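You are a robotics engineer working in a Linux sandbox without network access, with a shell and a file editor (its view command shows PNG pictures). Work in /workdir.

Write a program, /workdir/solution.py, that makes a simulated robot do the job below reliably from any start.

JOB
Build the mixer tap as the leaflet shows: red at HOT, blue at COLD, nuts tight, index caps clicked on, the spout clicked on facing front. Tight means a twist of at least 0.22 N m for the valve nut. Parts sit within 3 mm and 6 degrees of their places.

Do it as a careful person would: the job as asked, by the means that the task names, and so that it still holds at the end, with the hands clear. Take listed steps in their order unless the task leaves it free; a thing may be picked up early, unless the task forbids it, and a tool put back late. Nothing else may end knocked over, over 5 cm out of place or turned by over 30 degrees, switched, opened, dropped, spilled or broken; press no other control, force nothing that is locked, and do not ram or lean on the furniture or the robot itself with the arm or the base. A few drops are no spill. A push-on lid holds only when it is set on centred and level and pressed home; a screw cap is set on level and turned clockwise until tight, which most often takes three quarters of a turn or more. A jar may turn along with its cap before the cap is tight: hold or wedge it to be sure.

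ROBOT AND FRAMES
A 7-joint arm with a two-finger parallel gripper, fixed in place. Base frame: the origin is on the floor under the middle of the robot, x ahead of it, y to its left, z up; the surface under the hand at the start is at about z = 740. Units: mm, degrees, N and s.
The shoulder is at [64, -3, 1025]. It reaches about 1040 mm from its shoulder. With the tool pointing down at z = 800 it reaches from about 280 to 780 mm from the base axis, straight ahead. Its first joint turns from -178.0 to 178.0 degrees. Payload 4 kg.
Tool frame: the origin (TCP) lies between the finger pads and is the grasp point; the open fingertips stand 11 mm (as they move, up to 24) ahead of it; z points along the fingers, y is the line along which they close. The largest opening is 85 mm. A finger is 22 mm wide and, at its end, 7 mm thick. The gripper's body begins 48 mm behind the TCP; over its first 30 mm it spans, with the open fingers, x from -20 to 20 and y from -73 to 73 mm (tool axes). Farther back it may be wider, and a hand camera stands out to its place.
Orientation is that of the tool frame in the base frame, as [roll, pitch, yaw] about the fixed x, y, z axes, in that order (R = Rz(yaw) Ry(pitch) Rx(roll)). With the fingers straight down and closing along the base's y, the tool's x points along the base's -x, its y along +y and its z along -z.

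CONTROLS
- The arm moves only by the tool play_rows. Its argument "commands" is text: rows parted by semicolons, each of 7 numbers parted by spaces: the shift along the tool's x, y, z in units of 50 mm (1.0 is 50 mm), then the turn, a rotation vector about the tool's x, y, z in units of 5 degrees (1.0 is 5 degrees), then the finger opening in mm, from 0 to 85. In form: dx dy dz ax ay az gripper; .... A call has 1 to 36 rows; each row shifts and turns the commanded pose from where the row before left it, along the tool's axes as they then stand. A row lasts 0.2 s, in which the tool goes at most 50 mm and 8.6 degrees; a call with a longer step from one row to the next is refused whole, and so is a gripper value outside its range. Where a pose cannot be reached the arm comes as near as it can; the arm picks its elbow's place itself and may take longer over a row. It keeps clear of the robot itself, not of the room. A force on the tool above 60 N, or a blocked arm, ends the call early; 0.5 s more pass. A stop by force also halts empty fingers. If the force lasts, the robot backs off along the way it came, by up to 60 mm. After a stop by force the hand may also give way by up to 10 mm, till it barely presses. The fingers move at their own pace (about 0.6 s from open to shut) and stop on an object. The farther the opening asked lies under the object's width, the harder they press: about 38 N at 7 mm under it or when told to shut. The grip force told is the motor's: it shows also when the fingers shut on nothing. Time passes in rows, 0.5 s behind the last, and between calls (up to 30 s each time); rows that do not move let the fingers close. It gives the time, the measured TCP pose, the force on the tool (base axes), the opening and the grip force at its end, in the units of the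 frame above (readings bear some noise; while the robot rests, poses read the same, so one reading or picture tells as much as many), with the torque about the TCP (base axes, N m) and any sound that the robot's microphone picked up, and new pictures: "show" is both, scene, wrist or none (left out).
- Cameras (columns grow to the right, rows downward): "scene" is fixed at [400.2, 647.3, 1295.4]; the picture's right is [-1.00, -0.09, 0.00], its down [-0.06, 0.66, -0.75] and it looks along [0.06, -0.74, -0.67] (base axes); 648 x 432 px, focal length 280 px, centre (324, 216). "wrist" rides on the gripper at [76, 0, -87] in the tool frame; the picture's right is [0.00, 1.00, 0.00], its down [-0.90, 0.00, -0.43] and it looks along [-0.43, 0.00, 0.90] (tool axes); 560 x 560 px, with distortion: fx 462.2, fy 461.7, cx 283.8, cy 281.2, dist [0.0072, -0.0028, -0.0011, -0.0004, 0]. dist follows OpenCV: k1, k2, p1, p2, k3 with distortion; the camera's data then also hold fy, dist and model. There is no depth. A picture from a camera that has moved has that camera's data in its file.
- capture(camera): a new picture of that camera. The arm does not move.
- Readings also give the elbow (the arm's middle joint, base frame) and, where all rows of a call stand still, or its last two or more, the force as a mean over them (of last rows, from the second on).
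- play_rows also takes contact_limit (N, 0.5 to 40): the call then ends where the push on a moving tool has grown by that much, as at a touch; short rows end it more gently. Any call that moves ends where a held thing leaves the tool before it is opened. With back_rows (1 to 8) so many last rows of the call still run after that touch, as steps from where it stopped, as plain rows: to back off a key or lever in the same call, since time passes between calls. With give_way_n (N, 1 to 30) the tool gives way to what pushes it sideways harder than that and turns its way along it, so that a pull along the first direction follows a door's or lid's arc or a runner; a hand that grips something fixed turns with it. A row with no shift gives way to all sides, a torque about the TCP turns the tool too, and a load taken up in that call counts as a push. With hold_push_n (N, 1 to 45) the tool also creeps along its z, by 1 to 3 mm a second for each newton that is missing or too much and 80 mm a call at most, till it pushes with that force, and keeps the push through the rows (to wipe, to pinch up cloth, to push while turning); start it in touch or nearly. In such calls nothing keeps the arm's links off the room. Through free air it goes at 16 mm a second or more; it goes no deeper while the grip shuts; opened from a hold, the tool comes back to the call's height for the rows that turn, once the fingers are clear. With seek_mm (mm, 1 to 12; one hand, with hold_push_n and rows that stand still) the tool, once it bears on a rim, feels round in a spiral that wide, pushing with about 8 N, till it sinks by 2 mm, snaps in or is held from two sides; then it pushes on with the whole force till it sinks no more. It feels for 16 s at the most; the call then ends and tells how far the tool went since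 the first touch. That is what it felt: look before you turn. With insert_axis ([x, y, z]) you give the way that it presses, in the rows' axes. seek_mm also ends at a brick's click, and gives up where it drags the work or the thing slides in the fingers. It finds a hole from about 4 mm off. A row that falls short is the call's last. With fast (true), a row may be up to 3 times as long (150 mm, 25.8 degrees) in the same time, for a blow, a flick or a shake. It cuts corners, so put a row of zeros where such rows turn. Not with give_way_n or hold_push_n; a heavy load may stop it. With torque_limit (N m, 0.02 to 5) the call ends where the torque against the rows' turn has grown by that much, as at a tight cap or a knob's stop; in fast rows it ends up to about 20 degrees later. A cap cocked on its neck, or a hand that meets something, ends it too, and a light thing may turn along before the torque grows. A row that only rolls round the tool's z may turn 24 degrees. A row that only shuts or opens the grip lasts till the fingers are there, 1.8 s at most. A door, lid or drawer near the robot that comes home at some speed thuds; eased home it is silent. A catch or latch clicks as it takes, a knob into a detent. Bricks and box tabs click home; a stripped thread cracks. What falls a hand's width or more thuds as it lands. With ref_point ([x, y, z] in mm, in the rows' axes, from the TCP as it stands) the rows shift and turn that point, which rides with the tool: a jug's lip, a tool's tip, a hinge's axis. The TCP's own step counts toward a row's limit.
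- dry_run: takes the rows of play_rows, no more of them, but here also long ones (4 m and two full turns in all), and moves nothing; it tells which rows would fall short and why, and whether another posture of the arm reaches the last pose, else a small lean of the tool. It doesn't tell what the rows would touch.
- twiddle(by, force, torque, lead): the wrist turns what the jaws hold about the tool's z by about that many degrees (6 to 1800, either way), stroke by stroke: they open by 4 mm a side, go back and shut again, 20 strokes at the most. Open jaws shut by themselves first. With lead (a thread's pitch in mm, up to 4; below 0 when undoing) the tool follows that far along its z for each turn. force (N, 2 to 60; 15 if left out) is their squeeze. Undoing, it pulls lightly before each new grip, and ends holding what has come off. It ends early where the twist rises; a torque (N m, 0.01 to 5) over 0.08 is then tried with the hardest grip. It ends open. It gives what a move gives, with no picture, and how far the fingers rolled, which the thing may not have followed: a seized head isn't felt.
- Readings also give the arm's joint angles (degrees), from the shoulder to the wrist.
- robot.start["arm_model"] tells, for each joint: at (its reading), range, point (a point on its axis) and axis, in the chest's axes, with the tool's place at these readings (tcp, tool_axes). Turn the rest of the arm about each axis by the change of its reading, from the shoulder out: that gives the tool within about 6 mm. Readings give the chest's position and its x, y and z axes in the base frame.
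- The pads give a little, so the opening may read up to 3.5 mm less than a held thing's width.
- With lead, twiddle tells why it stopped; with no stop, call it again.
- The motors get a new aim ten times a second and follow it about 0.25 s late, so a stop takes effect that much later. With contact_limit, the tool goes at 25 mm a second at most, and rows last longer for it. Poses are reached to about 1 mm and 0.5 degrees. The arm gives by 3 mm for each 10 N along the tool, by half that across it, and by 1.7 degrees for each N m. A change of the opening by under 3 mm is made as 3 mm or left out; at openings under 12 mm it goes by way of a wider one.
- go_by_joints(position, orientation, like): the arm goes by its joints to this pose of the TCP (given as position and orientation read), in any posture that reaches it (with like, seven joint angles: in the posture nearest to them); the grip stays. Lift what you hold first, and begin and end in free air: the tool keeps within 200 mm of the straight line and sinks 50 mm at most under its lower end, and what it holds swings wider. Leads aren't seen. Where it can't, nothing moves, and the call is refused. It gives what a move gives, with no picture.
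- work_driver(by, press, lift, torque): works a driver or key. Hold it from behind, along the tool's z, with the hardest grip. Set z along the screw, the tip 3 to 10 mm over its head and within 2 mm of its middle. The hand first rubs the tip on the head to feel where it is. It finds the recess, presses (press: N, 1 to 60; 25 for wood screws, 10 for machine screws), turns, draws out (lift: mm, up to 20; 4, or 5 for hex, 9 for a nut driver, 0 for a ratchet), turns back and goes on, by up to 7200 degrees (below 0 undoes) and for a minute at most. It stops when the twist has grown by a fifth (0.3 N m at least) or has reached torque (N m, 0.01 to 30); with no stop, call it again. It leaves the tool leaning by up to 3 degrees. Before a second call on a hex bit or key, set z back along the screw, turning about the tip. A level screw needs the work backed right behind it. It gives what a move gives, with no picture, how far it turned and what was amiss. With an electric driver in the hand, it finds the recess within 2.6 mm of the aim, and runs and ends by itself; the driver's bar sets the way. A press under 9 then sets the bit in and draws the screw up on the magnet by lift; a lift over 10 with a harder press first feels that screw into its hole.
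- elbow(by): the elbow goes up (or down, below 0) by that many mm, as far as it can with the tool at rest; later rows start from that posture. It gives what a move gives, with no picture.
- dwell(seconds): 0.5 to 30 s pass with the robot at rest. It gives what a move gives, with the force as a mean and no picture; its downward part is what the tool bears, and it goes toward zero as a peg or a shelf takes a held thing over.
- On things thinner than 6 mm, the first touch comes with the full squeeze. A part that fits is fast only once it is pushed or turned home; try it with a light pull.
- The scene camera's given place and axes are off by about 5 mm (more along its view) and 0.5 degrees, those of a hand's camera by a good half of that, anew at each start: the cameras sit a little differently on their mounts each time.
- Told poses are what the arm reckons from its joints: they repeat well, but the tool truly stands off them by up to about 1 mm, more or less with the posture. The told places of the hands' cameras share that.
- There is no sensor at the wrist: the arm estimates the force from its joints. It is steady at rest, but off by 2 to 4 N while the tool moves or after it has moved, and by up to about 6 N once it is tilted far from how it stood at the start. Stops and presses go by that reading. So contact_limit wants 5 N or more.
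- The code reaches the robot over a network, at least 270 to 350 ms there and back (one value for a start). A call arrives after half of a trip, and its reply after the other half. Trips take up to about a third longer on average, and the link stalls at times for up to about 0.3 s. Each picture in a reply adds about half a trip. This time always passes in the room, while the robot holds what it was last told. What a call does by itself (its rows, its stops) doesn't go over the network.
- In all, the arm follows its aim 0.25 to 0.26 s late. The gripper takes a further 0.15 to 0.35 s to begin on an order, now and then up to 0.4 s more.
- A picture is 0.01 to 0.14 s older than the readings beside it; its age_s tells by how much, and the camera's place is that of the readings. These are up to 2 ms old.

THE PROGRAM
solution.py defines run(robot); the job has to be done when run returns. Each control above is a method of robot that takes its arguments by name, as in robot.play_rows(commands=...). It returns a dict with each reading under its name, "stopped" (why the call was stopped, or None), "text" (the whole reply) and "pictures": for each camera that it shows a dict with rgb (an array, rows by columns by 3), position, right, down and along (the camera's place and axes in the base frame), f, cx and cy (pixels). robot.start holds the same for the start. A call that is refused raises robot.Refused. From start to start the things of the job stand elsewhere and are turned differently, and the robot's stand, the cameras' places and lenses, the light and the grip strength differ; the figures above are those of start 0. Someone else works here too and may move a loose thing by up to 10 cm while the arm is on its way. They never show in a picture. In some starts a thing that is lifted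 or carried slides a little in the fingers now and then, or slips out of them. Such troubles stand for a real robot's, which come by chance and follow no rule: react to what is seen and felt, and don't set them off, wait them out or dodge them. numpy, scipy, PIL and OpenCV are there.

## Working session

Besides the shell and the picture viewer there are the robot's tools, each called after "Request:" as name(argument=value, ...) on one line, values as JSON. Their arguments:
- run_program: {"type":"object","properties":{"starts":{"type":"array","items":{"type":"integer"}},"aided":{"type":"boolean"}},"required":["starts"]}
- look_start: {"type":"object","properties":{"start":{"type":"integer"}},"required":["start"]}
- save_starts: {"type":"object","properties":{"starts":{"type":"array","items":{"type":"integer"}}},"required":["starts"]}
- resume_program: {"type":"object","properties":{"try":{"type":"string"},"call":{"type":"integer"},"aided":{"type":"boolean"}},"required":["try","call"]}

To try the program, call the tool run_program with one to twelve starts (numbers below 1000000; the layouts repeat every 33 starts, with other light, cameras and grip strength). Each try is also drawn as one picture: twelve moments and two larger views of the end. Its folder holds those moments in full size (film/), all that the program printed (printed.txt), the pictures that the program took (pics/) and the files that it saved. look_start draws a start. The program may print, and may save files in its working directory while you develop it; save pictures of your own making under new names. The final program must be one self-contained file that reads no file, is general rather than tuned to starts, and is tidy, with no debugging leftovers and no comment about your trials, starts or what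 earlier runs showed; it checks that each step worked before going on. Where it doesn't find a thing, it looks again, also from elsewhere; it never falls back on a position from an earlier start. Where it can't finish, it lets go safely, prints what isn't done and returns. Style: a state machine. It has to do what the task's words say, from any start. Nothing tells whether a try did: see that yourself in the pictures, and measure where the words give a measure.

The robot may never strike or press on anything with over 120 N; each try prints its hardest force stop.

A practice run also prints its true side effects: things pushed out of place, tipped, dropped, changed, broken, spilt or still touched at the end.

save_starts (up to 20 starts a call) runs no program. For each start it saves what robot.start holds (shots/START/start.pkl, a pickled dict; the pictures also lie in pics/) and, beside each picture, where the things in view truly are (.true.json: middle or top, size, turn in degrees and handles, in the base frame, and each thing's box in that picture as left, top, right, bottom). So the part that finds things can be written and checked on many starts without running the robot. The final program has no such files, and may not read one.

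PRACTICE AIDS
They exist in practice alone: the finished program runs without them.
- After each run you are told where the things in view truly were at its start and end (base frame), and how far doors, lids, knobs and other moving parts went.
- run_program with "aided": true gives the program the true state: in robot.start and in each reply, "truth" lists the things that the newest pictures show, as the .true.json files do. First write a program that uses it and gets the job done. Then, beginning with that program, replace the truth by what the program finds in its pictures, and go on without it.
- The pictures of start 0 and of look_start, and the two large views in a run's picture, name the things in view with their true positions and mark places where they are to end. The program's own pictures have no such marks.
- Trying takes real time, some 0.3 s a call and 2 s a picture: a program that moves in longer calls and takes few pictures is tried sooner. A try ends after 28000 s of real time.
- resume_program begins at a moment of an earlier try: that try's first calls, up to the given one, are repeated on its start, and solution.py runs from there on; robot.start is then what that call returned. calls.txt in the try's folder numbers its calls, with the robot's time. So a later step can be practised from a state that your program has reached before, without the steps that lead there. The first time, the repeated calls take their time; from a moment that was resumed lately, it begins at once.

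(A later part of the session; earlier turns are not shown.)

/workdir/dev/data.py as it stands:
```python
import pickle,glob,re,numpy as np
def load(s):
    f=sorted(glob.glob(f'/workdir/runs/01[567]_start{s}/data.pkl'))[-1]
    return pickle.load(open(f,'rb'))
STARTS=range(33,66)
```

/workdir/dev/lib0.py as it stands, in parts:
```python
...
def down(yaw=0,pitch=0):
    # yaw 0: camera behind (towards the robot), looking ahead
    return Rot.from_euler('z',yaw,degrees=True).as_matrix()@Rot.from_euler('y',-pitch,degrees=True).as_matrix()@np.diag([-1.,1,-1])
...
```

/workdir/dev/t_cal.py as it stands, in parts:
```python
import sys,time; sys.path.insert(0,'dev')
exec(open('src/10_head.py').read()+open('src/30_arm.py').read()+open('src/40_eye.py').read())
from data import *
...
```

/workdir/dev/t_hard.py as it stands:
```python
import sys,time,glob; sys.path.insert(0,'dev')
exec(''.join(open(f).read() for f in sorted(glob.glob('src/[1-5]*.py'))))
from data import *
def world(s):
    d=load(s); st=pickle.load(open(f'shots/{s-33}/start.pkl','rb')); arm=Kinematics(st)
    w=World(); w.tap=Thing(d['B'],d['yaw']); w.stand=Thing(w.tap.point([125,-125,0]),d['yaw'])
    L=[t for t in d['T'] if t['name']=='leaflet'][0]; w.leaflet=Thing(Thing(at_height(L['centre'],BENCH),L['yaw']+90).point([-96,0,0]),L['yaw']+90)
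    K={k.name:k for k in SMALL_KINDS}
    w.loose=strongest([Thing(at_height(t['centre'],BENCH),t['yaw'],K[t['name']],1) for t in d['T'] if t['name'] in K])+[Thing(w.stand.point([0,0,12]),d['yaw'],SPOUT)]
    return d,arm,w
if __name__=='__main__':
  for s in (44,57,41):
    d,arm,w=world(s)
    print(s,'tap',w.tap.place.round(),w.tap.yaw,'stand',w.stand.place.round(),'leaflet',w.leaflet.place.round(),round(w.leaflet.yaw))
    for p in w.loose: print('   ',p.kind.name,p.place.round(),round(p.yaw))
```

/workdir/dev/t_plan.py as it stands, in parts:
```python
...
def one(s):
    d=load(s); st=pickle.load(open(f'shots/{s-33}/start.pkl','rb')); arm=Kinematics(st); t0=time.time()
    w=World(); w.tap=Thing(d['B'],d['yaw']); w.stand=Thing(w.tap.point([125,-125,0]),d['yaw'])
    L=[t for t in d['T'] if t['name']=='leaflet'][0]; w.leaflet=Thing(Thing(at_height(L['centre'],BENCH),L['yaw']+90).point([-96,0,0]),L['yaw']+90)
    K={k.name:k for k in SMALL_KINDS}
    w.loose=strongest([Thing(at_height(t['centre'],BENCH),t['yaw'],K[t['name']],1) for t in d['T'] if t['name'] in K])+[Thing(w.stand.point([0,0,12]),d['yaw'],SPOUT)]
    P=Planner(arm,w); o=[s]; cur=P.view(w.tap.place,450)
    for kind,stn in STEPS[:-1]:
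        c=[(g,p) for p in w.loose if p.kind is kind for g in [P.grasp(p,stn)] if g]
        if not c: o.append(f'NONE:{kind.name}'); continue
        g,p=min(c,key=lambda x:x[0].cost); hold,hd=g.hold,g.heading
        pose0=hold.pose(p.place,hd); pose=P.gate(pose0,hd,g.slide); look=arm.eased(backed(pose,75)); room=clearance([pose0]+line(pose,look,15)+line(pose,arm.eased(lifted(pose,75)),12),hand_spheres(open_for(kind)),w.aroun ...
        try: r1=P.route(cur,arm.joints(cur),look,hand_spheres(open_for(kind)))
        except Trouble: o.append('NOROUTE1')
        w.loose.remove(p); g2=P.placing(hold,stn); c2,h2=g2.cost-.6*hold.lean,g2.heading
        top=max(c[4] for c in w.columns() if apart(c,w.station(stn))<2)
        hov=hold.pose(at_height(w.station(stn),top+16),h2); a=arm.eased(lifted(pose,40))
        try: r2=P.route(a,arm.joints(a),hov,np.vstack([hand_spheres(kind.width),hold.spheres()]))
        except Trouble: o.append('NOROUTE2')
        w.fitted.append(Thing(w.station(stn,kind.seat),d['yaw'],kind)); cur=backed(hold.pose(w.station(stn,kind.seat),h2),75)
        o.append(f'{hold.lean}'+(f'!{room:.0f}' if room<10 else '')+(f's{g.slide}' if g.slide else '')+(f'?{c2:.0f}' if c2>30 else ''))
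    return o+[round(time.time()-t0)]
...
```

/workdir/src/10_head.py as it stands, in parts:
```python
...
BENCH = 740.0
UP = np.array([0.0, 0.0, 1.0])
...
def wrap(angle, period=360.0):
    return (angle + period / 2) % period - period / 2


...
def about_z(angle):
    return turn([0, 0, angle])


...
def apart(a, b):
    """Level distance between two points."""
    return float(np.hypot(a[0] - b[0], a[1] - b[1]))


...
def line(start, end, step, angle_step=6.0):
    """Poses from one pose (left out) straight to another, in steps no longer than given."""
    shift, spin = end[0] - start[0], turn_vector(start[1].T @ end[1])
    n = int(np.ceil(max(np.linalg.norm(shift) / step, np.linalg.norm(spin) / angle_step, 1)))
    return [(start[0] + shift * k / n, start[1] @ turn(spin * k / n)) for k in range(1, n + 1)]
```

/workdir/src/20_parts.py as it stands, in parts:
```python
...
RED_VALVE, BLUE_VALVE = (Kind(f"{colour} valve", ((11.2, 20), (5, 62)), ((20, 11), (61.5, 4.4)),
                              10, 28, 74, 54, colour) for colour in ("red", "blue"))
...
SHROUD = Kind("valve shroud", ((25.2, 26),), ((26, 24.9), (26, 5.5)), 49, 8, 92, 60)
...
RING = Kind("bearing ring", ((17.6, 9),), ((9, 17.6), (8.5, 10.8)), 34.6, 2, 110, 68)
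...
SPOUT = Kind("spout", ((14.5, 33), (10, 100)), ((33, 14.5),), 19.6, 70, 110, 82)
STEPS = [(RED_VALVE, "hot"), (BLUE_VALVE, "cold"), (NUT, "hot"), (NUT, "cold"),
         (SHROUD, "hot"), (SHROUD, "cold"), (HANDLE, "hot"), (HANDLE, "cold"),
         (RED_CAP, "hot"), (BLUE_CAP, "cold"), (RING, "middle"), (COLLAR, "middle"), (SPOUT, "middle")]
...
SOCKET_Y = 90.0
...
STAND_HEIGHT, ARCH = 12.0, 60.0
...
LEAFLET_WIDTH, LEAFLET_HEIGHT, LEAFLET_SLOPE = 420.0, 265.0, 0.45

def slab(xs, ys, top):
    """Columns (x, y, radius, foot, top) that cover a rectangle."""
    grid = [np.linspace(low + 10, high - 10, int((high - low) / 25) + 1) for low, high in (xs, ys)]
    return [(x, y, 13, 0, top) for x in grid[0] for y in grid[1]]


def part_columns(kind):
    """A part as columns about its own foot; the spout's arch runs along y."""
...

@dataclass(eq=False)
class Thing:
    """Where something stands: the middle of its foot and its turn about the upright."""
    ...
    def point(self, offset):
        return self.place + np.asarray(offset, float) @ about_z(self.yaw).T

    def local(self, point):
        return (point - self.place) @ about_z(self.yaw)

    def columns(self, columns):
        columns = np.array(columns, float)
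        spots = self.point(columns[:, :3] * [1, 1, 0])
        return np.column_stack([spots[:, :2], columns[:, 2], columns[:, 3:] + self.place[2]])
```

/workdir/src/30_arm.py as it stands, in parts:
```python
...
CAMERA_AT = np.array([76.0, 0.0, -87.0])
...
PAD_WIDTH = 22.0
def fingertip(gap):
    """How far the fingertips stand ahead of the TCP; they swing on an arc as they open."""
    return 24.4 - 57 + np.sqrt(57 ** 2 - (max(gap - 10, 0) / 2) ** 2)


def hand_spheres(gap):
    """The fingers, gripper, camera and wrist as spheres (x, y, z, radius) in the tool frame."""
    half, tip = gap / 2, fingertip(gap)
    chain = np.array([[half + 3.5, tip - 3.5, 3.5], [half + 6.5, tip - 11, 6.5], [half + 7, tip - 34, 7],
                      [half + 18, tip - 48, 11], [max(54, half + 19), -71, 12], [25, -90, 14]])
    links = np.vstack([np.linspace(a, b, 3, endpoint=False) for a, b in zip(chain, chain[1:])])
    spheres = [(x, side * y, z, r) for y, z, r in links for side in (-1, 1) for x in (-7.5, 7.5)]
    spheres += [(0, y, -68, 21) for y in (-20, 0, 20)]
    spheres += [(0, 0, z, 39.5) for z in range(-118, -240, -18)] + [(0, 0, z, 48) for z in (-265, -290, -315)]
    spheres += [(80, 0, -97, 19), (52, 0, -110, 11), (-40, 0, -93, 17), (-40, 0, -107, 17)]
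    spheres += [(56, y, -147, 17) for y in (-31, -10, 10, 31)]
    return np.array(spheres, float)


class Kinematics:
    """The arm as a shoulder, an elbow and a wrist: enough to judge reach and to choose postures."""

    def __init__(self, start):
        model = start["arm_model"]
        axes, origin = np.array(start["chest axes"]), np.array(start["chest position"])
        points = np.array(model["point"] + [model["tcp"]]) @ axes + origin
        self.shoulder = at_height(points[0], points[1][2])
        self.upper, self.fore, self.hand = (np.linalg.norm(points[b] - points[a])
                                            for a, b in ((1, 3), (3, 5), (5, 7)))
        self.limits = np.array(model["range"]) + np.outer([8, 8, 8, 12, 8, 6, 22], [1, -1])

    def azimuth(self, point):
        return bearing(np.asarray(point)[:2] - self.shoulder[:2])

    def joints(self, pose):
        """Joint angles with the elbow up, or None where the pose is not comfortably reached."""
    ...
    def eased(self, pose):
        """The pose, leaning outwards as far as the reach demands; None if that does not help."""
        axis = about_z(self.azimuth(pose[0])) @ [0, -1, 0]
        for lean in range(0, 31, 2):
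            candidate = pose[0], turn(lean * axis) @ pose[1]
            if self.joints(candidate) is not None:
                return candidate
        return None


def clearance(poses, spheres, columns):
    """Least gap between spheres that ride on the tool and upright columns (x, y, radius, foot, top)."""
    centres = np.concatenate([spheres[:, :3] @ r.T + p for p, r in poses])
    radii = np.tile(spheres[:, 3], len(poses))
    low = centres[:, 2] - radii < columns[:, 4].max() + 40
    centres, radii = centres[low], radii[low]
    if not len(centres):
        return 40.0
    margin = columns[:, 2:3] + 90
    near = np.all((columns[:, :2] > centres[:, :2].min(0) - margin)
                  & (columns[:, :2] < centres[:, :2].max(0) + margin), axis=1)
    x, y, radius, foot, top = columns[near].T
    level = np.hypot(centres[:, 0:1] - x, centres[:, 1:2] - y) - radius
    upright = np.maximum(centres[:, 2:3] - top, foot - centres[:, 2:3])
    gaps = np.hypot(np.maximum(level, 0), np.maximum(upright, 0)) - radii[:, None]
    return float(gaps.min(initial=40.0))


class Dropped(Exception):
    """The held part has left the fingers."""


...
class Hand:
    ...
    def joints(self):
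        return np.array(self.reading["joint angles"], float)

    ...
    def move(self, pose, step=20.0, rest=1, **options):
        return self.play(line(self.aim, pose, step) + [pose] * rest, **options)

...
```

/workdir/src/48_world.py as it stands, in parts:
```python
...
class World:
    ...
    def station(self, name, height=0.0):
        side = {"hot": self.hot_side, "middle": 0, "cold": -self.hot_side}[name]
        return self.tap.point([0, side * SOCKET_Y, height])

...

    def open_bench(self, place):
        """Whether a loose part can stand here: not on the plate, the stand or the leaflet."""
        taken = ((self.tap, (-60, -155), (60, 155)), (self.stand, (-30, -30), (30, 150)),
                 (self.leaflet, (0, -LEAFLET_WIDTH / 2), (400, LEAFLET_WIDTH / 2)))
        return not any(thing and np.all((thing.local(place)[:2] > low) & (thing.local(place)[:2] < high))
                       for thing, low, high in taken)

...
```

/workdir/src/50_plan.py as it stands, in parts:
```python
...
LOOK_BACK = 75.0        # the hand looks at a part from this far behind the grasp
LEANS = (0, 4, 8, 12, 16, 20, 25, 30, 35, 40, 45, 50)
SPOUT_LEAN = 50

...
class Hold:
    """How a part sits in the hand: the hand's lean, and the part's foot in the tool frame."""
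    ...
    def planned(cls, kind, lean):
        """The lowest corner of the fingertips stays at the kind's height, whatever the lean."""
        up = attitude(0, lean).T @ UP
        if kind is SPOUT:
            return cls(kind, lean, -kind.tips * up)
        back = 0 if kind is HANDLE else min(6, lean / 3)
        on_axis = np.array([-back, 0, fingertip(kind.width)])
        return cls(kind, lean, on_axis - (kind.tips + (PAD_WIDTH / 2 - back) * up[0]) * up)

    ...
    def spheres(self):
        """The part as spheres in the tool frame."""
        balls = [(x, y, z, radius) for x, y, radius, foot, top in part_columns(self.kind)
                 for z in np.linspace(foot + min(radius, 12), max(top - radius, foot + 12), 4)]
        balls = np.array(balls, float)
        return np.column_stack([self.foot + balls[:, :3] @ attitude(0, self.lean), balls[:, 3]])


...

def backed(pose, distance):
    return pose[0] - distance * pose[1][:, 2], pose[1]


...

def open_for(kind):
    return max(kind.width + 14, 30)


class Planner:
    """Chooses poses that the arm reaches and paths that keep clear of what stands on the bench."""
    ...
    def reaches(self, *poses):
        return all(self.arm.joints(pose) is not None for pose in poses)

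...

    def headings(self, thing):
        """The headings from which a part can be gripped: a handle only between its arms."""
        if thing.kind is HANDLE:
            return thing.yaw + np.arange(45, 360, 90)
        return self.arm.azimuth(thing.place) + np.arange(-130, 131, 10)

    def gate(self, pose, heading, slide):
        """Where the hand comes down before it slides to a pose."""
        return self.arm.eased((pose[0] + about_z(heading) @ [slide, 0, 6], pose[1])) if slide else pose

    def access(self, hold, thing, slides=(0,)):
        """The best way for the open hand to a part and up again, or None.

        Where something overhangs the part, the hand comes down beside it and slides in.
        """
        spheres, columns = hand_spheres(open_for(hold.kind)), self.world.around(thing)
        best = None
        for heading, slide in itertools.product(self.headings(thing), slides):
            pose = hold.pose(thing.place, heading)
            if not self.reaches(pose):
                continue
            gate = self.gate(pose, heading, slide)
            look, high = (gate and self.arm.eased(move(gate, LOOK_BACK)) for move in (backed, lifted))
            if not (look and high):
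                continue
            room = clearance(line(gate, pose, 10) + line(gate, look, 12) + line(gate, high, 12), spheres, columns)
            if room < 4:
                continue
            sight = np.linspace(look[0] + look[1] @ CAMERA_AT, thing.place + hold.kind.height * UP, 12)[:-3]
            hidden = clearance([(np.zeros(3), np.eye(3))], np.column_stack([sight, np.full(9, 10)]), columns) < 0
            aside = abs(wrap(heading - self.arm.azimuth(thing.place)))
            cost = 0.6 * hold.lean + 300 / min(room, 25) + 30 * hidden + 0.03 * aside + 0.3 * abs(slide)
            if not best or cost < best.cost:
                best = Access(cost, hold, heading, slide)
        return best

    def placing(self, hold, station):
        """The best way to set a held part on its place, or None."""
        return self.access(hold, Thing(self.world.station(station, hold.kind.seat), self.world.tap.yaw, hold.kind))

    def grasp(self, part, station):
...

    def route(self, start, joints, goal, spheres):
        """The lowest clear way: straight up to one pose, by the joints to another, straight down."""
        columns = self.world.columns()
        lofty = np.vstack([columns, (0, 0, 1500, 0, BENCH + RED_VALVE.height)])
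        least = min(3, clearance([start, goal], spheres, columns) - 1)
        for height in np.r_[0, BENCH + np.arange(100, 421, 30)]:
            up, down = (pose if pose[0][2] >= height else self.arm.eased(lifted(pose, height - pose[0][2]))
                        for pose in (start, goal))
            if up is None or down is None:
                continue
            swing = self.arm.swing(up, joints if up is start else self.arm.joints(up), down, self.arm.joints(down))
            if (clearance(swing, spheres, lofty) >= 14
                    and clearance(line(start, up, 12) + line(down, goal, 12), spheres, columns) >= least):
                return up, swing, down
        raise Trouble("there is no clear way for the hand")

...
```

View /workdir/view/hard.png

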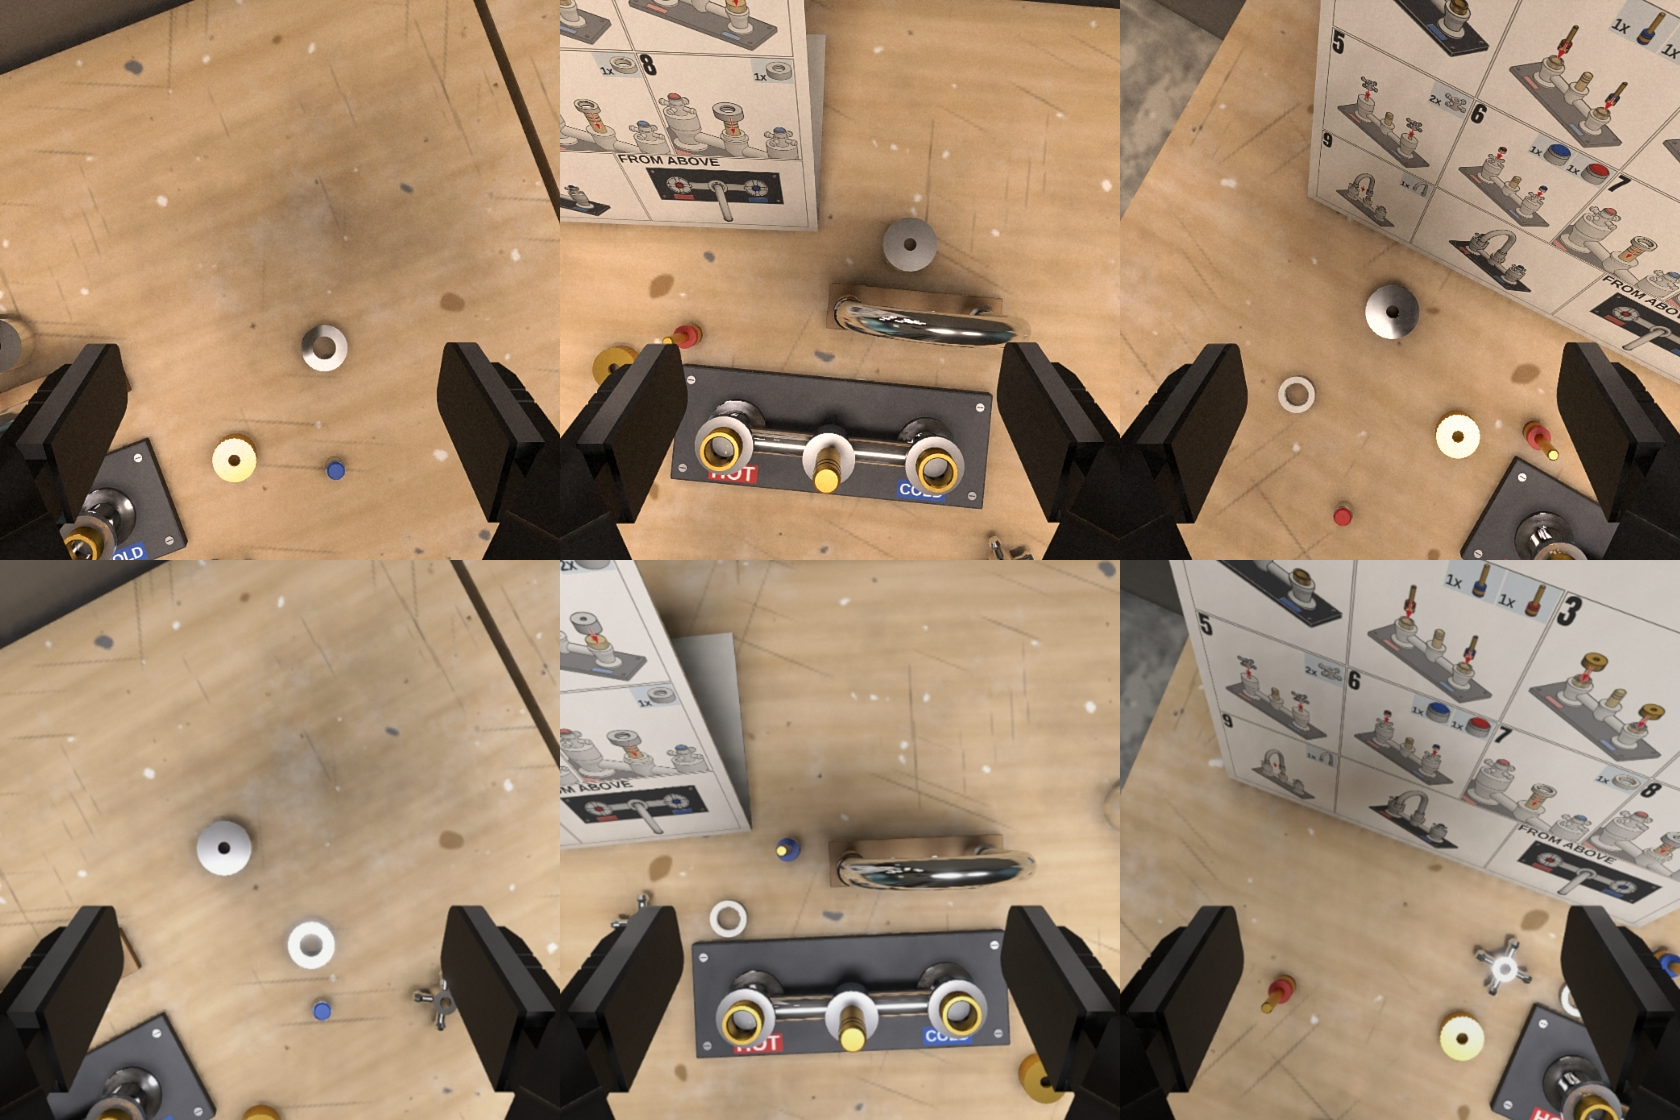

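```bash
cd /workdir; cp -r src /tmp/src_bak1; python - <<'EOF'
import re
p='src/20_parts.py'; s=open(p).read()
a=s.index('def slab('); b=s.index('@dataclass(eq=False)')
s=s[:a]+'''def column(x, y, radius, top, foot=0.0):
    """Obstacles are upright blocks with round corners: x, y, radius, foot, top, half sides and yaw."""
    return x, y, radius, foot, top, 0, 0, 0


def slab(xs, ys, top):
    return np.mean(xs), np.mean(ys), 0, 0, top, np.ptp(xs) / 2, np.ptp(ys) / 2, 0


def part_blocks(kind):
    """A part as blocks about its own foot; the spout's arch runs along y."""
    blocks = [column(0, 0, radius, top) for radius, top in kind.shape]
    if kind is SPOUT:
        for angle in np.radians(np.arange(10, 181, 10)):
            height = 100 + ARCH * np.sin(angle)
            blocks.append(column(0, ARCH - ARCH * np.cos(angle), 10.5, height + 10, height - 10))
        blocks.append(column(0, 2 * ARCH, 13, 100, 70))
    return blocks


BODY_BLOCKS = ([slab((-55, 55), (-150, 150), 12), slab((-13, 13), (-70, 70), 55)]
               + [column(0, y, r, top) for y in (-SOCKET_Y, SOCKET_Y) for r, top in ((25, 60), (16.5, 74))]
               + [column(0, 0, 22, 68), column(0, 0, 10.5, 110)])
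STAND_BLOCKS = [slab((-25, 25), (-25, 145), 12), column(0, 0, 10, 40), column(0, 2 * ARCH, 13, 84)]
LEAFLET_BLOCKS = [slab((LEAFLET_SLOPE * (top - 20) - 6, 190), (-8 - LEAFLET_WIDTH / 2, LEAFLET_WIDTH / 2 + 8), top)
                  for top in np.arange(25, LEAFLET_HEIGHT + 1, 20)]


'''+s[b:]
a=s.index('    def columns(self')
s=s[:a]+'''    def blocks(self, blocks):
        """Blocks in the thing's own frame, carried over to the base frame."""
        blocks = np.array(blocks, float)
        blocks[:, :2] = self.point(blocks[:, :3] * [1, 1, 0])[:, :2]
        blocks[:, 3:5] += self.place[2]
        blocks[:, 7] += self.yaw
        return blocks
'''
open(p,'w').write(s)

p='src/30_arm.py'; s=open(p).read()
a=s.index('def clearance('); b=s.index('class Dropped')
s=s[:a]+'''def clearance(poses, spheres, blocks):
    """Least gap, up to 40 mm, between spheres that ride on the tool and upright blocks."""
    centres = np.concatenate([spheres[:, :3] @ r.T + p for p, r in poses])
    radii = np.tile(spheres[:, 3], len(poses))
    low = centres[:, 2] - radii < blocks[:, 4].max() + 40
    centres, radii = centres[low], radii[low]
    if not len(centres):
        return 40.0
    margin = blocks[:, 2:3] + np.hypot(blocks[:, 5:6], blocks[:, 6:7]) + 90
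    near = np.all((blocks[:, :2] > centres[:, :2].min(0) - margin)
                  & (blocks[:, :2] < centres[:, :2].max(0) + margin), axis=1)
    x, y, radius, foot, top, half_x, half_y, yaw = blocks[near].T
    offset = (centres[:, 0:1] - x + 1j * (centres[:, 1:2] - y)) * np.exp(-1j * np.radians(yaw))
    level = np.hypot(np.maximum(np.abs(offset.real) - half_x, 0), np.maximum(np.abs(offset.imag) - half_y, 0))
    upright = np.maximum(centres[:, 2:3] - top, foot - centres[:, 2:3])
    gaps = np.hypot(np.maximum(level - radius, 0), np.maximum(upright, 0)) - radii[:, None]
    return float(gaps.min(initial=40.0))


'''+s[b:]
s=s.replace('''    spheres = [(x, side * y, z, r) for y, z, r in links for side in (-1, 1) for x in (-7.5, 7.5)]''',
'''    spheres = [(edge * (12 - r if z > tip - 20 else 7.5), side * y, z, r)
               for y, z, r in links for side in (-1, 1) for edge in (-1, 1)]''')
open(p,'w').write(s)

p='src/48_world.py'; s=open(p).read()
a=s.index('    def columns('); b=s.index('    def open_bench')
s=s[:a]+'''    def blocks(self, without=None):
        """Everything that stands on the bench, as blocks in the base frame."""
        fixed = ((self.tap, BODY_BLOCKS), (self.stand, STAND_BLOCKS), (self.leaflet, LEAFLET_BLOCKS))
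        groups = [thing.blocks(blocks) for thing, blocks in fixed if thing]
        groups += [part.blocks(part_blocks(part.kind)) for part in self.loose + self.fitted if part is not without]
        return np.vstack(groups + [[column(0, 0, 1500, BENCH - 100)]])

    def around(self, part):
        """The blocks but for a part and what it sits on, which the fingers are made to pass closely."""
        blocks = self.blocks(without=part)
        under = (np.hypot(*(blocks[:, :2] - part.place[:2]).T) < 2) | (
            (blocks[:, 4] < part.place[2]) & (blocks[:, 2] == 0))
        return blocks[~under]

'''+s[b:]
open(p,'w').write(s)

p='src/50_plan.py'; s=open(p).read()
s=s.replace("for x, y, radius, foot, top in part_columns(self.kind)","for x, y, radius, foot, top, *_ in part_blocks(self.kind)")
s=s.replace('(0, 0, 1500, 0, BENCH + RED_VALVE.height)','column(0, 0, 1500, BENCH + RED_VALVE.height)').replace('self.world.columns()','self.world.blocks()').replace('columns','blocks')
open(p,'w').write(s)
EOF
cat > dev/t_hard2.py <<'EOF'
exec(open('dev/t_hard.py').read().split("if __name__")[0])
import itertools
for s,kind,pl in ((44,SHROUD,(789,14)),(57,RING,(677,84)),(41,RING,(703,-43))):
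    d,arm,w=world(s); P=Planner(arm,w); print('shoulder',arm.shoulder)
    n=[k for k,_ in STEPS].index(kind)
    part=min(w.loose,key=lambda p:apart(p.place,pl))
    for k,stn in STEPS[:n]:
        w.loose.remove([p for p in w.loose if p.kind is k][0]); w.fitted.append(Thing(w.station(stn,k.seat),0,k))
    B=w.around(part); res=[]
    for margin in (12,5):
      arm.limits[3]=np.array(pickle.load(open(f'shots/{s-33}/start.pkl','rb'))['arm_model']['range'][3])+[margin,-12]
      res=[]
      for op in (kind.width+14,kind.width+8):
        sp=hand_spheres(op)
        for lean in (0,2,4,6,8,12,16,20,25,30,35,40,45,50):
            for h in range(-140,141,5):
                pose=Hold.planned(kind,lean).pose(part.place,h)
                if arm.joints(pose) is None: continue
                res.append((round(clearance([pose],sp,B),1),lean,h,op))
      print(s,arm.limits[3],sorted(res)[::-1][:14])
EOF
python dev/t_hard2.py
```

```text
shoulder [ 6.0200e+01 -1.1200e-01  1.0249e+03]
44 [ 14. 133.] [(9.0, 2, 20, 63), (9.0, 2, 20, 57), (8.9, 2, 15, 63), (8.9, 2, 15, 57), (8.7, 2, 10, 63), (8.7, 2, 10, 57), (8.7, 2, 5, 63), (8.7, 2, 5, 57), (8.6, 2, 0, 63), (8.6, 2, 0, 57), (8.0, 2, -5, 63), (8.0, 2, -5, 57), (7.7, 2, 25, 63), (7.7, 2, 25, 57)]
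44 [  7. 133.] [(13.1, 0, 20, 63), (13.1, 0, 20, 57), (13.0, 0, 15, 63), (13.0, 0, 15, 57), (12.5, 0, 10, 63), (12.5, 0, 10, 57), (11.7, 0, 5, 63), (11.7, 0, 5, 57), (10.6, 0, 0, 63), (10.6, 0, 0, 57), (9.8, 0, 25, 63), (9.8, 0, 25, 57), (9.4, 0, -5, 63), (9.4, 0, -5, 57)]
shoulder [ 6.0000e+01 -1.1200e-01  1.0247e+03]
57 [ 14. 133.] [(5.4, 0, -10, 42.6), (4.9, 0, -10, 48.6), (3.8, 4, -15, 42.6), (3.5, 2, -15, 42.6), (3.5, 0, -5, 48.6), (3.5, 0, -5, 42.6), (3.2, 2, -10, 48.6), (3.2, 2, -10, 42.6), (3.2, 0, -15, 42.6), (3.1, 4, -15, 48.6), (2.8, 2, -15, 48.6), (2.5, 0, -15, 48.6), (2.3, 6, -15, 48.6), (2.3, 6, -15, 42.6)]
57 [  7. 133.] [(5.4, 0, -10, 42.6), (4.9, 0, -10, 48.6), (3.8, 4, -15, 42.6), (3.5, 2, -15, 42.6), (3.5, 0, -5, 48.6), (3.5, 0, -5, 42.6), (3.2, 2, -10, 48.6), (3.2, 2, -10, 42.6), (3.2, 0, -15, 42.6), (3.1, 4, -15, 48.6), (2.8, 2, -15, 48.6), (2.5, 0, -15, 48.6), (2.3, 6, -15, 48.6), (2.3, 6, -15, 42.6)]
shoulder [ 6.0200e+01 -1.2000e-02  1.0249e+03]
41 [ 14. 133.] [(10.9, 50, -90, 48.6), (10.1, 50, -90, 42.6), (9.2, 50, -95, 48.6), (8.6, 45, -90, 48.6), (8.6, 45, -90, 42.6), (8.5, 50, -95, 42.6), (8.1, 40, -90, 48.6), (7.8, 45, -95, 48.6), (7.7, 30, -60, 48.6), (7.7, 30, -60, 42.6), (7.5, 50, -100, 48.6), (7.2, 40, -90, 42.6), (7.0, 50, -100, 42.6), (7.0, 45, -95, 42.6)]
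41 [  7. 133.] [(10.9, 50, -90, 48.6), (10.1, 50, -90, 42.6), (9.2, 50, -95, 48.6), (8.6, 45, -90, 48.6), (8.6, 45, -90, 42.6), (8.5, 50, -95, 42.6), (8.1, 40, -90, 48.6), (7.8, 45, -95, 48.6), (7.7, 30, -60, 48.6), (7.7, 30, -60, 42.6), (7.5, 50, -100, 48.6), (7.2, 40, -90, 42.6), (7.0, 50, -100, 42.6), (7.0, 45, -95, 42.6)]
```

```bash
cd /workdir; python - <<'EOF'
p='src/50_plan.py'; s=open(p).read()
a=s.index('@dataclass\nclass Access'); b=s.index('def backed')
s=s[:a]+'''@dataclass
class Access:
    """A way to a part: the hold, the hand's heading, and how far beside the part the hand comes down."""
    cost: float
    hold: Hold
    heading: float
    slide: np.ndarray


'''+s[b:]
a=s.index('    def headings('); b=s.index('    def route(')
s=s[:a]+'''    def headings(self, thing):
        """The headings from which a part can be gripped: a handle only between its arms."""
        if thing.kind is HANDLE:
            return thing.yaw + np.arange(45, 360, 90)
        return self.arm.azimuth(thing.place) + np.arange(-130, 131, 6.5)

    def gate(self, pose, slide):
        """Where the hand comes down before it slides to a pose."""
        return self.arm.eased((pose[0] + slide + 6 * UP, pose[1])) if slide.any() else pose

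    def access(self, hold, thing, slides=STRAIGHT, least=LEAST_ROOM):
        """The best way for the open hand to a part and up again, or None."""
        spheres, blocks = hand_spheres(open_for(hold.kind)), self.world.around(thing)
        best = None
        for heading in self.headings(thing):
            pose = hold.pose(thing.place, heading)
            most = clearance([pose], spheres, blocks) if self.reaches(pose) else -np.inf
            aside = abs(wrap(heading - self.arm.azimuth(thing.place)))
            for slide in slides if most >= least else ():
                cost = 0.6 * hold.lean + 0.03 * aside + 0.3 * np.linalg.norm(slide)
                if best and best.cost < cost + crowding(most):
                    continue
                gate = self.gate(pose, slide)
                look, high = (gate and self.arm.eased(move(gate, LOOK_BACK)) for move in (backed, lifted))
                if not (look and high):
                    continue
                room = clearance(line(gate, pose, 10) + line(gate, look, 12) + line(gate, high, 12), spheres, blocks)
                sight = np.linspace(look[0] + look[1] @ CAMERA_AT, thing.place + hold.kind.height * UP, 12)[:-3]
                hidden = clearance([(np.zeros(3), np.eye(3))], np.column_stack([sight, np.full(9, 10)]), blocks) < 0
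                cost += crowding(room) + 30 * hidden
                if room >= least and (not best or cost < best.cost):
                    best = Access(cost, hold, heading, slide)
        return best

    def placing(self, hold, station):
        """The best way to set a held part on its place, or None."""
        return self.access(hold, Thing(self.world.station(station, hold.kind.seat), self.world.tap.yaw, hold.kind))

    def grasp(self, part, station):
        """The best grasp from which the part can also be fitted, or None.

        Where something overhangs the part, the hand comes down beside it and slides in.
        """
        best = None
        for slides in (STRAIGHT, SIDEWAYS):
            for lean in LEANS:
                if best and best.cost < 0.6 * lean + 17 + 20 * (slides is SIDEWAYS):
                    break
                taking = self.access(Hold.planned(part.kind, lean), part, slides)
                if taking and (not best or taking.cost < best.cost) and self.placing(taking.hold, station):
                    best = taking
        return best

'''+s[b:]
s=s.replace('''LEANS = (0, 4, 8, 12, 16, 20, 25, 30, 35, 40, 45, 50)
''','''LEANS = (0, 2, 5, 8, 12, 16, 20, 25, 30, 35, 40, 45, 50)
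LEAST_ROOM = 3.0
STRAIGHT = [np.zeros(3)]
SIDEWAYS = [about_z(angle) @ [length, 0, 0] for length in (20, 45) for angle in range(0, 360, 45)]
''')
s=s.replace('''def open_for(kind):''','''def crowding(room):
    """The cost of passing something this closely."""
    return 300 / np.clip(room, 0.5, 25)


def open_for(kind):''')
open(p,'w').write(s)
p='dev/t_plan.py'; s=open(p).read()
s=s.replace("P.gate(pose0,hd,g.slide)","P.gate(pose0,g.slide)").replace("w.columns()","w.blocks()").replace("(f's{g.slide}' if g.slide else '')","(f's{g.slide.round()}' if g.slide.any() else '')")
open(p,'w').write(s)
EOF
time python dev/t_plan.py
```

```text
33 0 0 0 0 0 0 0 0 0 0 0 0 2
34 0 0 0 0 0 0 0 5 0 0 0 0 2
35 0 0 0 0 0 0 0 0 0 0 0 0 2
36 0 0 0 0 0 0 0 0 0 0 0 5 2
37 0 25 0 0 0 0 0 0 0 0 30 0 2
38 2 0 0 0 0 0 0 0 0 0 0 0 2
39 0 0 0 0 0 12 0 5 0 0 16 0 2
40 0 0 0 0 0 0 0 0 0 0 0 12 2
41 0 0 0 0 0 0 0 0 0 0 45!8?51 0 2
42 0 0 0 0 0 0 0 0 0 0 0 2 2
43 0 0 0 0 0 12 0 0 0 0 0 0 2
44 0 0 0 0 8 2!9s[45.  0.  0.] 0 0 0 0 0 0 3
45 0 0 0 0 0 NONE:valve shroud 0 0 0 0 0 0 2
46 0 0 0 0 0 0 20 5 0 0 0 40 2
47 0 0 0 0 0 0 0 0 0 0 0 0 2
48 0 0 0 0 0 5 0 0 0 0 0 30 2
49 0 16 0 0 0 0 0 2 0 0 5 0 2
50 0 0 0 0 0 12 0 0 0 0 0 0 2
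51 0 0 0 0 0 16 0 0 0 0 12 0 2
52 0 0 0 0 12 0 0 0 0 0 0 8 2
53 0 5 0 0 0 5 0 0 0 0 0 0 2
54 2 0 0 0 0 8 0 0 0 0 0 0 2
55 0 0 0 0 0 0 0 5 0 0 0 8 2
56 0 0 0 0 0 12 0 16 0 0 0 0 2
57 0 20 0 0 0 8 0 0 0 0 0!4 0 2
58 0 0 0 0 0 12 0 0 0 0 0 30 2
59 0 0 0 0 0 0 0 0 0 0 5 16 2
60 0 0 0 0 0 12 0 30 0 0 0!9 0 2
61 0 0 0 0 0 12 16 16 0 0 0 0 2
62 0 8 0 0 0 0 0 2 0 0 8 0 2
63 0 20 0 0 0 0 0 0 0 0 0 0 2
64 0 8 0 0 0 2 0 12 0 0 0 0 2
65 30 0 0 0 0 2 0 0 0 0 0 12 2
real	0m32.733s
user	1m1.314s
sys	0m2.372s
```

```bash
cd /workdir; cat > dev/t_hard3.py <<'EOF'
exec(open('dev/t_hard.py').read().split("if __name__")[0])
d,arm,w=world(45)
print('tap',w.tap.place.round(),w.tap.yaw,'stand',w.stand.place.round(),'leaflet',w.leaflet.place.round(),round(w.leaflet.yaw))
for p in w.loose: print('   ',p.kind.name,p.place.round(),round(p.yaw), w.leaflet.local(p.place).round())
import cv2
cv2.imwrite('view/hard.png',np.hstack([x['pic']['rgb'] for x in d['shots'] if x['tag']=='survey'][4:6])[...,::-1])
EOF
python dev/t_hard3.py
```

```text
tap [550.  20. 740.] 0.0 stand [ 675. -105.  740.] leaflet [749. 229. 740.] 1
    red valve [569. 397. 740.] 126 [-177.  171.    0.]
    valve shroud [601. 301. 740.] 101 [-147.   74.    0.]
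    cross handle [388. 363. 740.] 32 [-359.  140.    0.]
    blue valve [424.  20. 740.] -72 [-329. -204.    0.]
    valve shroud [320. -64. 740.] 148 [-434. -286.    0.]
    cross handle [ 738. -215.  740.] 41 [ -19. -444.    0.]
    bearing ring [415.  75. 740.] 27 [-337. -148.    0.]
    spout collar [ 475. -328.  740.] -122 [-284. -552.    0.]
    valve nut [549. 221. 740.] -115 [-200.   -5.    0.]
    red index cap [380. 184. 740.] -120 [-370.  -39.    0.]
    valve nut [ 424. -121.  740.] 43 [-331. -345.    0.]
    blue index cap [ 424. -195.  740.] -88 [-332. -419.    0.]
    spout [ 675. -105.  752.] 0 [ -80. -333.   12.]
```

```bash
cd /workdir; python - <<'EOF'
p='src/50_plan.py'; s=open(p).read()
s=s.replace("LEANS = (0, 2, 5, 8, 12, 16, 20, 25, 30, 35, 40, 45, 50)","LEANS = (0, 2, 5, -5, 8, -10, 12, -15, 16, 20, 25, 30, 35, 40, 45, 50)")
s=s.replace("cost = 0.6 * hold.lean +","cost = 0.6 * abs(hold.lean) +").replace("best.cost < 0.6 * lean + 17","best.cost < 0.6 * abs(lean) + 17")
s=s.replace('''        back = 0 if kind is HANDLE else min(6, lean / 3)
        on_axis = np.array([-back, 0, fingertip(kind.width)])
        return cls(kind, lean, on_axis - (kind.tips + (PAD_WIDTH / 2 - back) * up[0]) * up)''',
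'''        back = 0 if kind is HANDLE else np.clip(lean / 3, -6, 6)
        on_axis = np.array([-back, 0, fingertip(kind.width)])
        return cls(kind, lean, on_axis - (kind.tips + (PAD_WIDTH / 2 - abs(back)) * abs(up[0])) * up)''')
open(p,'w').write(s)
p='src/30_arm.py'; s=open(p).read()
s=s.replace('''        """The pose, leaning outwards as far as the reach demands; None if that does not help."""
        axis = about_z(self.azimuth(pose[0])) @ [0, -1, 0]
        for lean in range(0, 31, 2):''','''        """The pose, leaning outwards or inwards as far as the reach demands; None if that does not help."""
        axis = about_z(self.azimuth(pose[0])) @ [0, -1 if apart(pose[0], self.shoulder) > 450 else 1, 0]
        for lean in range(0, 31, 2):''')
open(p,'w').write(s)
EOF
time python dev/t_plan.py | grep -E "^45|NO|!|\?|-"
```

```text
41 0 0 0 0 0 0 0 0 0 0 -15!7?32 0 2
44 0 0 0 0 8 2!9s[45.  0.  0.] 0 0 0 0 0 0 3
45 0 0 0 0 0 -10 0 0 0 0 0 0 2
57 0 -10 0 0 0 8 0 0 0 0 -5!8 0 3
58 0 0 0 0 0 12 0 0 0 0 -5 30 2
60 0 0 0 0 0 12 0 30 0 0 0!9 0 2
61 0 0 0 0 0 12 16 -15?31 0 0 0 0 2
real	0m39.955s
user	1m13.715s
sys	0m2.697s
```

```bash
cd /workdir; ls runs/013_start0 runs/017_start65; cat runs/013_start0/printed.txt | tail -30; cat dev/collect.py; cat dev/pr.sh; tail -5 runs/013_start0/calls.txt | cut -c1-250
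```

```text
runs/013_start0:
calls.txt
film
film.png
pics
printed.txt
shot001.pkl
shot009.pkl
shot010.pkl
shot011.pkl
shot012.pkl
shot013.pkl
solution.py
sp_done.pkl
sp_hover.pkl
sp_in.pkl

runs/017_start65:
calls.txt
data.pkl
film
film.png
pics
printed.txt
solution.py
swing      t354 cmd [641.7, 28.0, 934.9] at [642.1, 27.5, 935.5] [-180.0, -50.0, 60.3] F [1.4, -2.3, -2.3] T [0.22, 0.12, 0.27] g 19.6 37.9 
[-58.4, 72.3, -84.7, 91.9, 39.8, 42.8, 44.3]
   TRUE swan neck spout [591.0, 56.0, 939.0] -121.0 0 [853.0, 1026.0] {}
swing      t356 cmd [620.8, 49.0, 934.9] at [620.0, 48.7, 936.0] [-179.9, -50.0, 75.0] F [-0.1, 0.1, -3.1] T [0.19, -0.14, -0.03] g 19.6 37.6 
[-54.5, 77.3, -89.7, 84.6, 37.7, 57.9, 56.4]
   TRUE swan neck spout [563.0, 63.0, 940.0] -106.0 0 [853.0, 1026.0] {}
swing      t359 cmd [600.0, 70.0, 934.9] at [599.8, 70.0, 935.8] [-179.8, -50.2, 89.9] F [2.6, -0.7, -1.2] T [-0.23, 0.22, 0.34] g 19.6 37.9 
[-48.4, 79.9, -91.8, 76.0, 35.0, 71.8, 67.9]
   TRUE swan neck spout [541.0, 69.0, 940.0] -91.0 1 [853.0, 1027.0] {}
insert     t364 cmd [600.0, 70.0, 905.9] at [600.1, 70.9, 905.9] [179.8, -50.0, 90.2] F [0.5, -0.5, -1.7] T [0.47, -0.01, 0.24] g 19.6 38.0 stopped in row 20: the force on the tool changed by as much as was asked; the commanded pose now lies on the row's line, as far along as the tool got
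   TRUE swan neck spout [542.0, 70.0, 910.0] -91.0 0 [823.0, 996.0] {}
push       t366 cmd [600.0, 70.0, 903.9] at [600.0, 70.7, 905.9] [179.7, -50.2, 90.3] F [0.1, 0.4, 1.5] T [0.51, 0.01, 0.24] g 19.6 37.9 
push       t367 cmd [600.0, 70.0, 901.9] at [600.0, 70.7, 905.8] [179.7, -50.2, 90.4] F [-0.4, 0.4, 4.7] T [0.51, 0.03, 0.23] g 19.6 37.7 
   TRUE swan neck spout [541.0, 70.0, 910.0] -91.0 0 [823.0, 996.0] {}
push       t369 cmd [600.0, 70.0, 899.9] at [600.1, 70.8, 905.8] [179.7, -50.1, 90.3] F [-0.8, -0.8, 6.6] T [0.43, 0.05, 0.23] g 19.6 38.2 
push       t370 cmd [600.0, 70.0, 897.9] at [600.1, 70.7, 905.7] [179.7, -50.3, 90.4] F [-1.3, 0.0, 9.7] T [0.48, 0.07, 0.22] g 19.6 37.7 
   TRUE swan neck spout [541.0, 70.0, 909.0] -91.0 1 [823.0, 996.0] {}
push       t372 cmd [600.0, 70.0, 895.9] at [600.1, 70.8, 905.6] [179.6, -50.2, 90.4] F [-1.7, -1.1, 13.2] T [0.43, 0.12, 0.24] g 19.6 37.8 
push       t373 cmd [600.0, 70.0, 893.9] at [599.8, 71.5, 904.8] [179.6, -50.2, 90.5] F [-1.4, -0.1, 16.1] T [0.17, 0.19, 0.44] g 19.6 37.5 heard: snap
   TRUE swan neck spout [541.0, 71.0, 908.0] -91.0 0 [822.0, 995.0] {}
push       t374 cmd [600.0, 70.0, 891.9] at [599.8, 71.5, 904.8] [179.5, -50.2, 90.5] F [-1.7, 0.9, 18.7] T [0.25, 0.21, 0.15] g 19.6 36.9 
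push       t376 cmd [600.0, 70.0, 889.9] at [599.8, 71.5, 904.8] [179.5, -50.3, 90.6] F [-1.9, 1.0, 22.0] T [0.23, 0.31, 0.24] g 19.6 37.8 
   TRUE swan neck spout [541.0, 71.0, 908.0] -91.0 0 [822.0, 995.0] {}
dz         t377 cmd [599.8, 71.5, 906.8] at [599.8, 71.5, 904.8] [179.5, -50.3, 90.6] F [-1.7, 1.2, 20.4] T [0.21, 0.32, 0.25] g 19.6 38.0 
dz         t378 cmd [599.8, 71.5, 909.8] at [599.8, 71.5, 904.8] [179.5, -50.3, 90.5] F [-1.1, 0.1, 16.1] T [0.24, 0.29, 0.54] g 19.6 38.3 
dz         t380 cmd [599.8, 71.5, 912.8] at [599.8, 71.5, 904.7] [179.6, -50.3, 90.5] F [-0.1, 2.3, 9.9] T [0.36, 0.17, 0.12] g 19.6 37.3 
   TRUE swan neck spout [541.0, 71.0, 908.0] -91.0 0 [822.0, 995.0] {}
grip       t383 cmd [599.8, 71.5, 904.7] at [599.9, 71.5, 904.8] [179.7, -50.2, 90.5] F [1.3, -1.1, -1.8] T [0.27, 0.15, 0.29] g 44.4 0.1 mean force: [1.34, -0.78, -1.65]
go         t385 cmd [599.8, 17.6, 949.4] at [600.1, 16.8, 942.8] [179.7, -50.2, 90.5] F [1.8, -0.5, -1.9] T [0.15, 0.13, 0.17] g 44.4 0.0 
   TRUE swan neck spout [541.0, 71.0, 908.0] -91.0 0 [822.0, 995.0] {}
import pickle,time
def run(robot):
    h=Hand(robot); k=Kinematics(robot.start); shots=[]
    T={}
    for t in robot.start['truth']: T[(t['name'],tuple(t['centre']))]=t
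    sp=[t for t in T.values() if 'neck' in t['name']][0]
    yaw=wrap(sp['yaw']-180); F=about_z(yaw); B=at_height(sp['centre'],BENCH)+F@[-125,66,0]
    def go(pose):
        q=k.joints(pose) if pose is not None else None
        if q is None: print('UNREACHABLE',len(shots)); return False
        try: s=h.go_by_joints(pose,q)
        except robot.Refused as e: print('REFUSED',e); return False
        if s: print(s)
        return True
    def view(target,dist,heading=None,lean0=CAMERA_LEAN):
        for lean in np.arange(lean0,70,3):
            R=attitude(k.azimuth(target) if heading is None else heading,lean)
            along=R@about_y(-CAMERA_LEAN)@UP
            pose=(target-dist*along-R@CAMERA_AT,R)
            if k.joints(pose) is not None: return pose
    def snap(tag):
        r=robot.capture(camera='wrist'); shots.append(dict(tag=tag,pic=r['pictures']['wrist'],pose=h.pose,truth=r['truth'],gap=h.gap,q=h.joints))
        for t in r['truth']: T[(t['name'],tuple(t['centre']))]=t
    az=k.azimuth(h.pose[0])
    go(view(k.shoulder*[1,1,0]+about_z(az)@[520,0,BENCH],450)); snap('first')
    for x,y in ((-130,330),(-130,0),(-130,-330),(150,-330),(150,0),(150,330)):
        if go(view(B+F@[x,y,0],450)): snap('survey')
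    go((B+F@[-40,0,340],attitude(yaw,20)))
    for hd,lean,x,y,z in ((0,0,0,0,210),(100,0,0,0,210),(90,0,0,90,160),(0,40,-60,0,190),(-100,0,0,0,210),(-90,0,0,-90,160)):
        if go((B+F@[x,y,z],attitude(yaw+hd,lean))): snap('body')
    go((B+F@[0,-90,240],attitude(yaw-45,0)))
    for hd,lean,x,y,z in ((0,45,20,-66,210),(0,50,125-62,-126,82+52)):
        if go((B+F@[x,y,z],attitude(yaw+hd,lean))): snap('stand')
    pickle.dump(dict(B=B,yaw=yaw,shots=shots,T=list(T.values())),open('data.pkl','wb'))
cat runs/$1*/printed.txt | sed 's/mean force: \[[^]]*\]//; s/the force on the tool changed by as much as was asked; the commanded pose now lies on the row.s line, as far along as the tool got/TOUCH/' | cut -c1-${2:-220}
223 379.7 s play_rows
224 380.0 s capture
225 382.8 s play_rows
226 385.2 s play_rows
227 385.5 s capture
```

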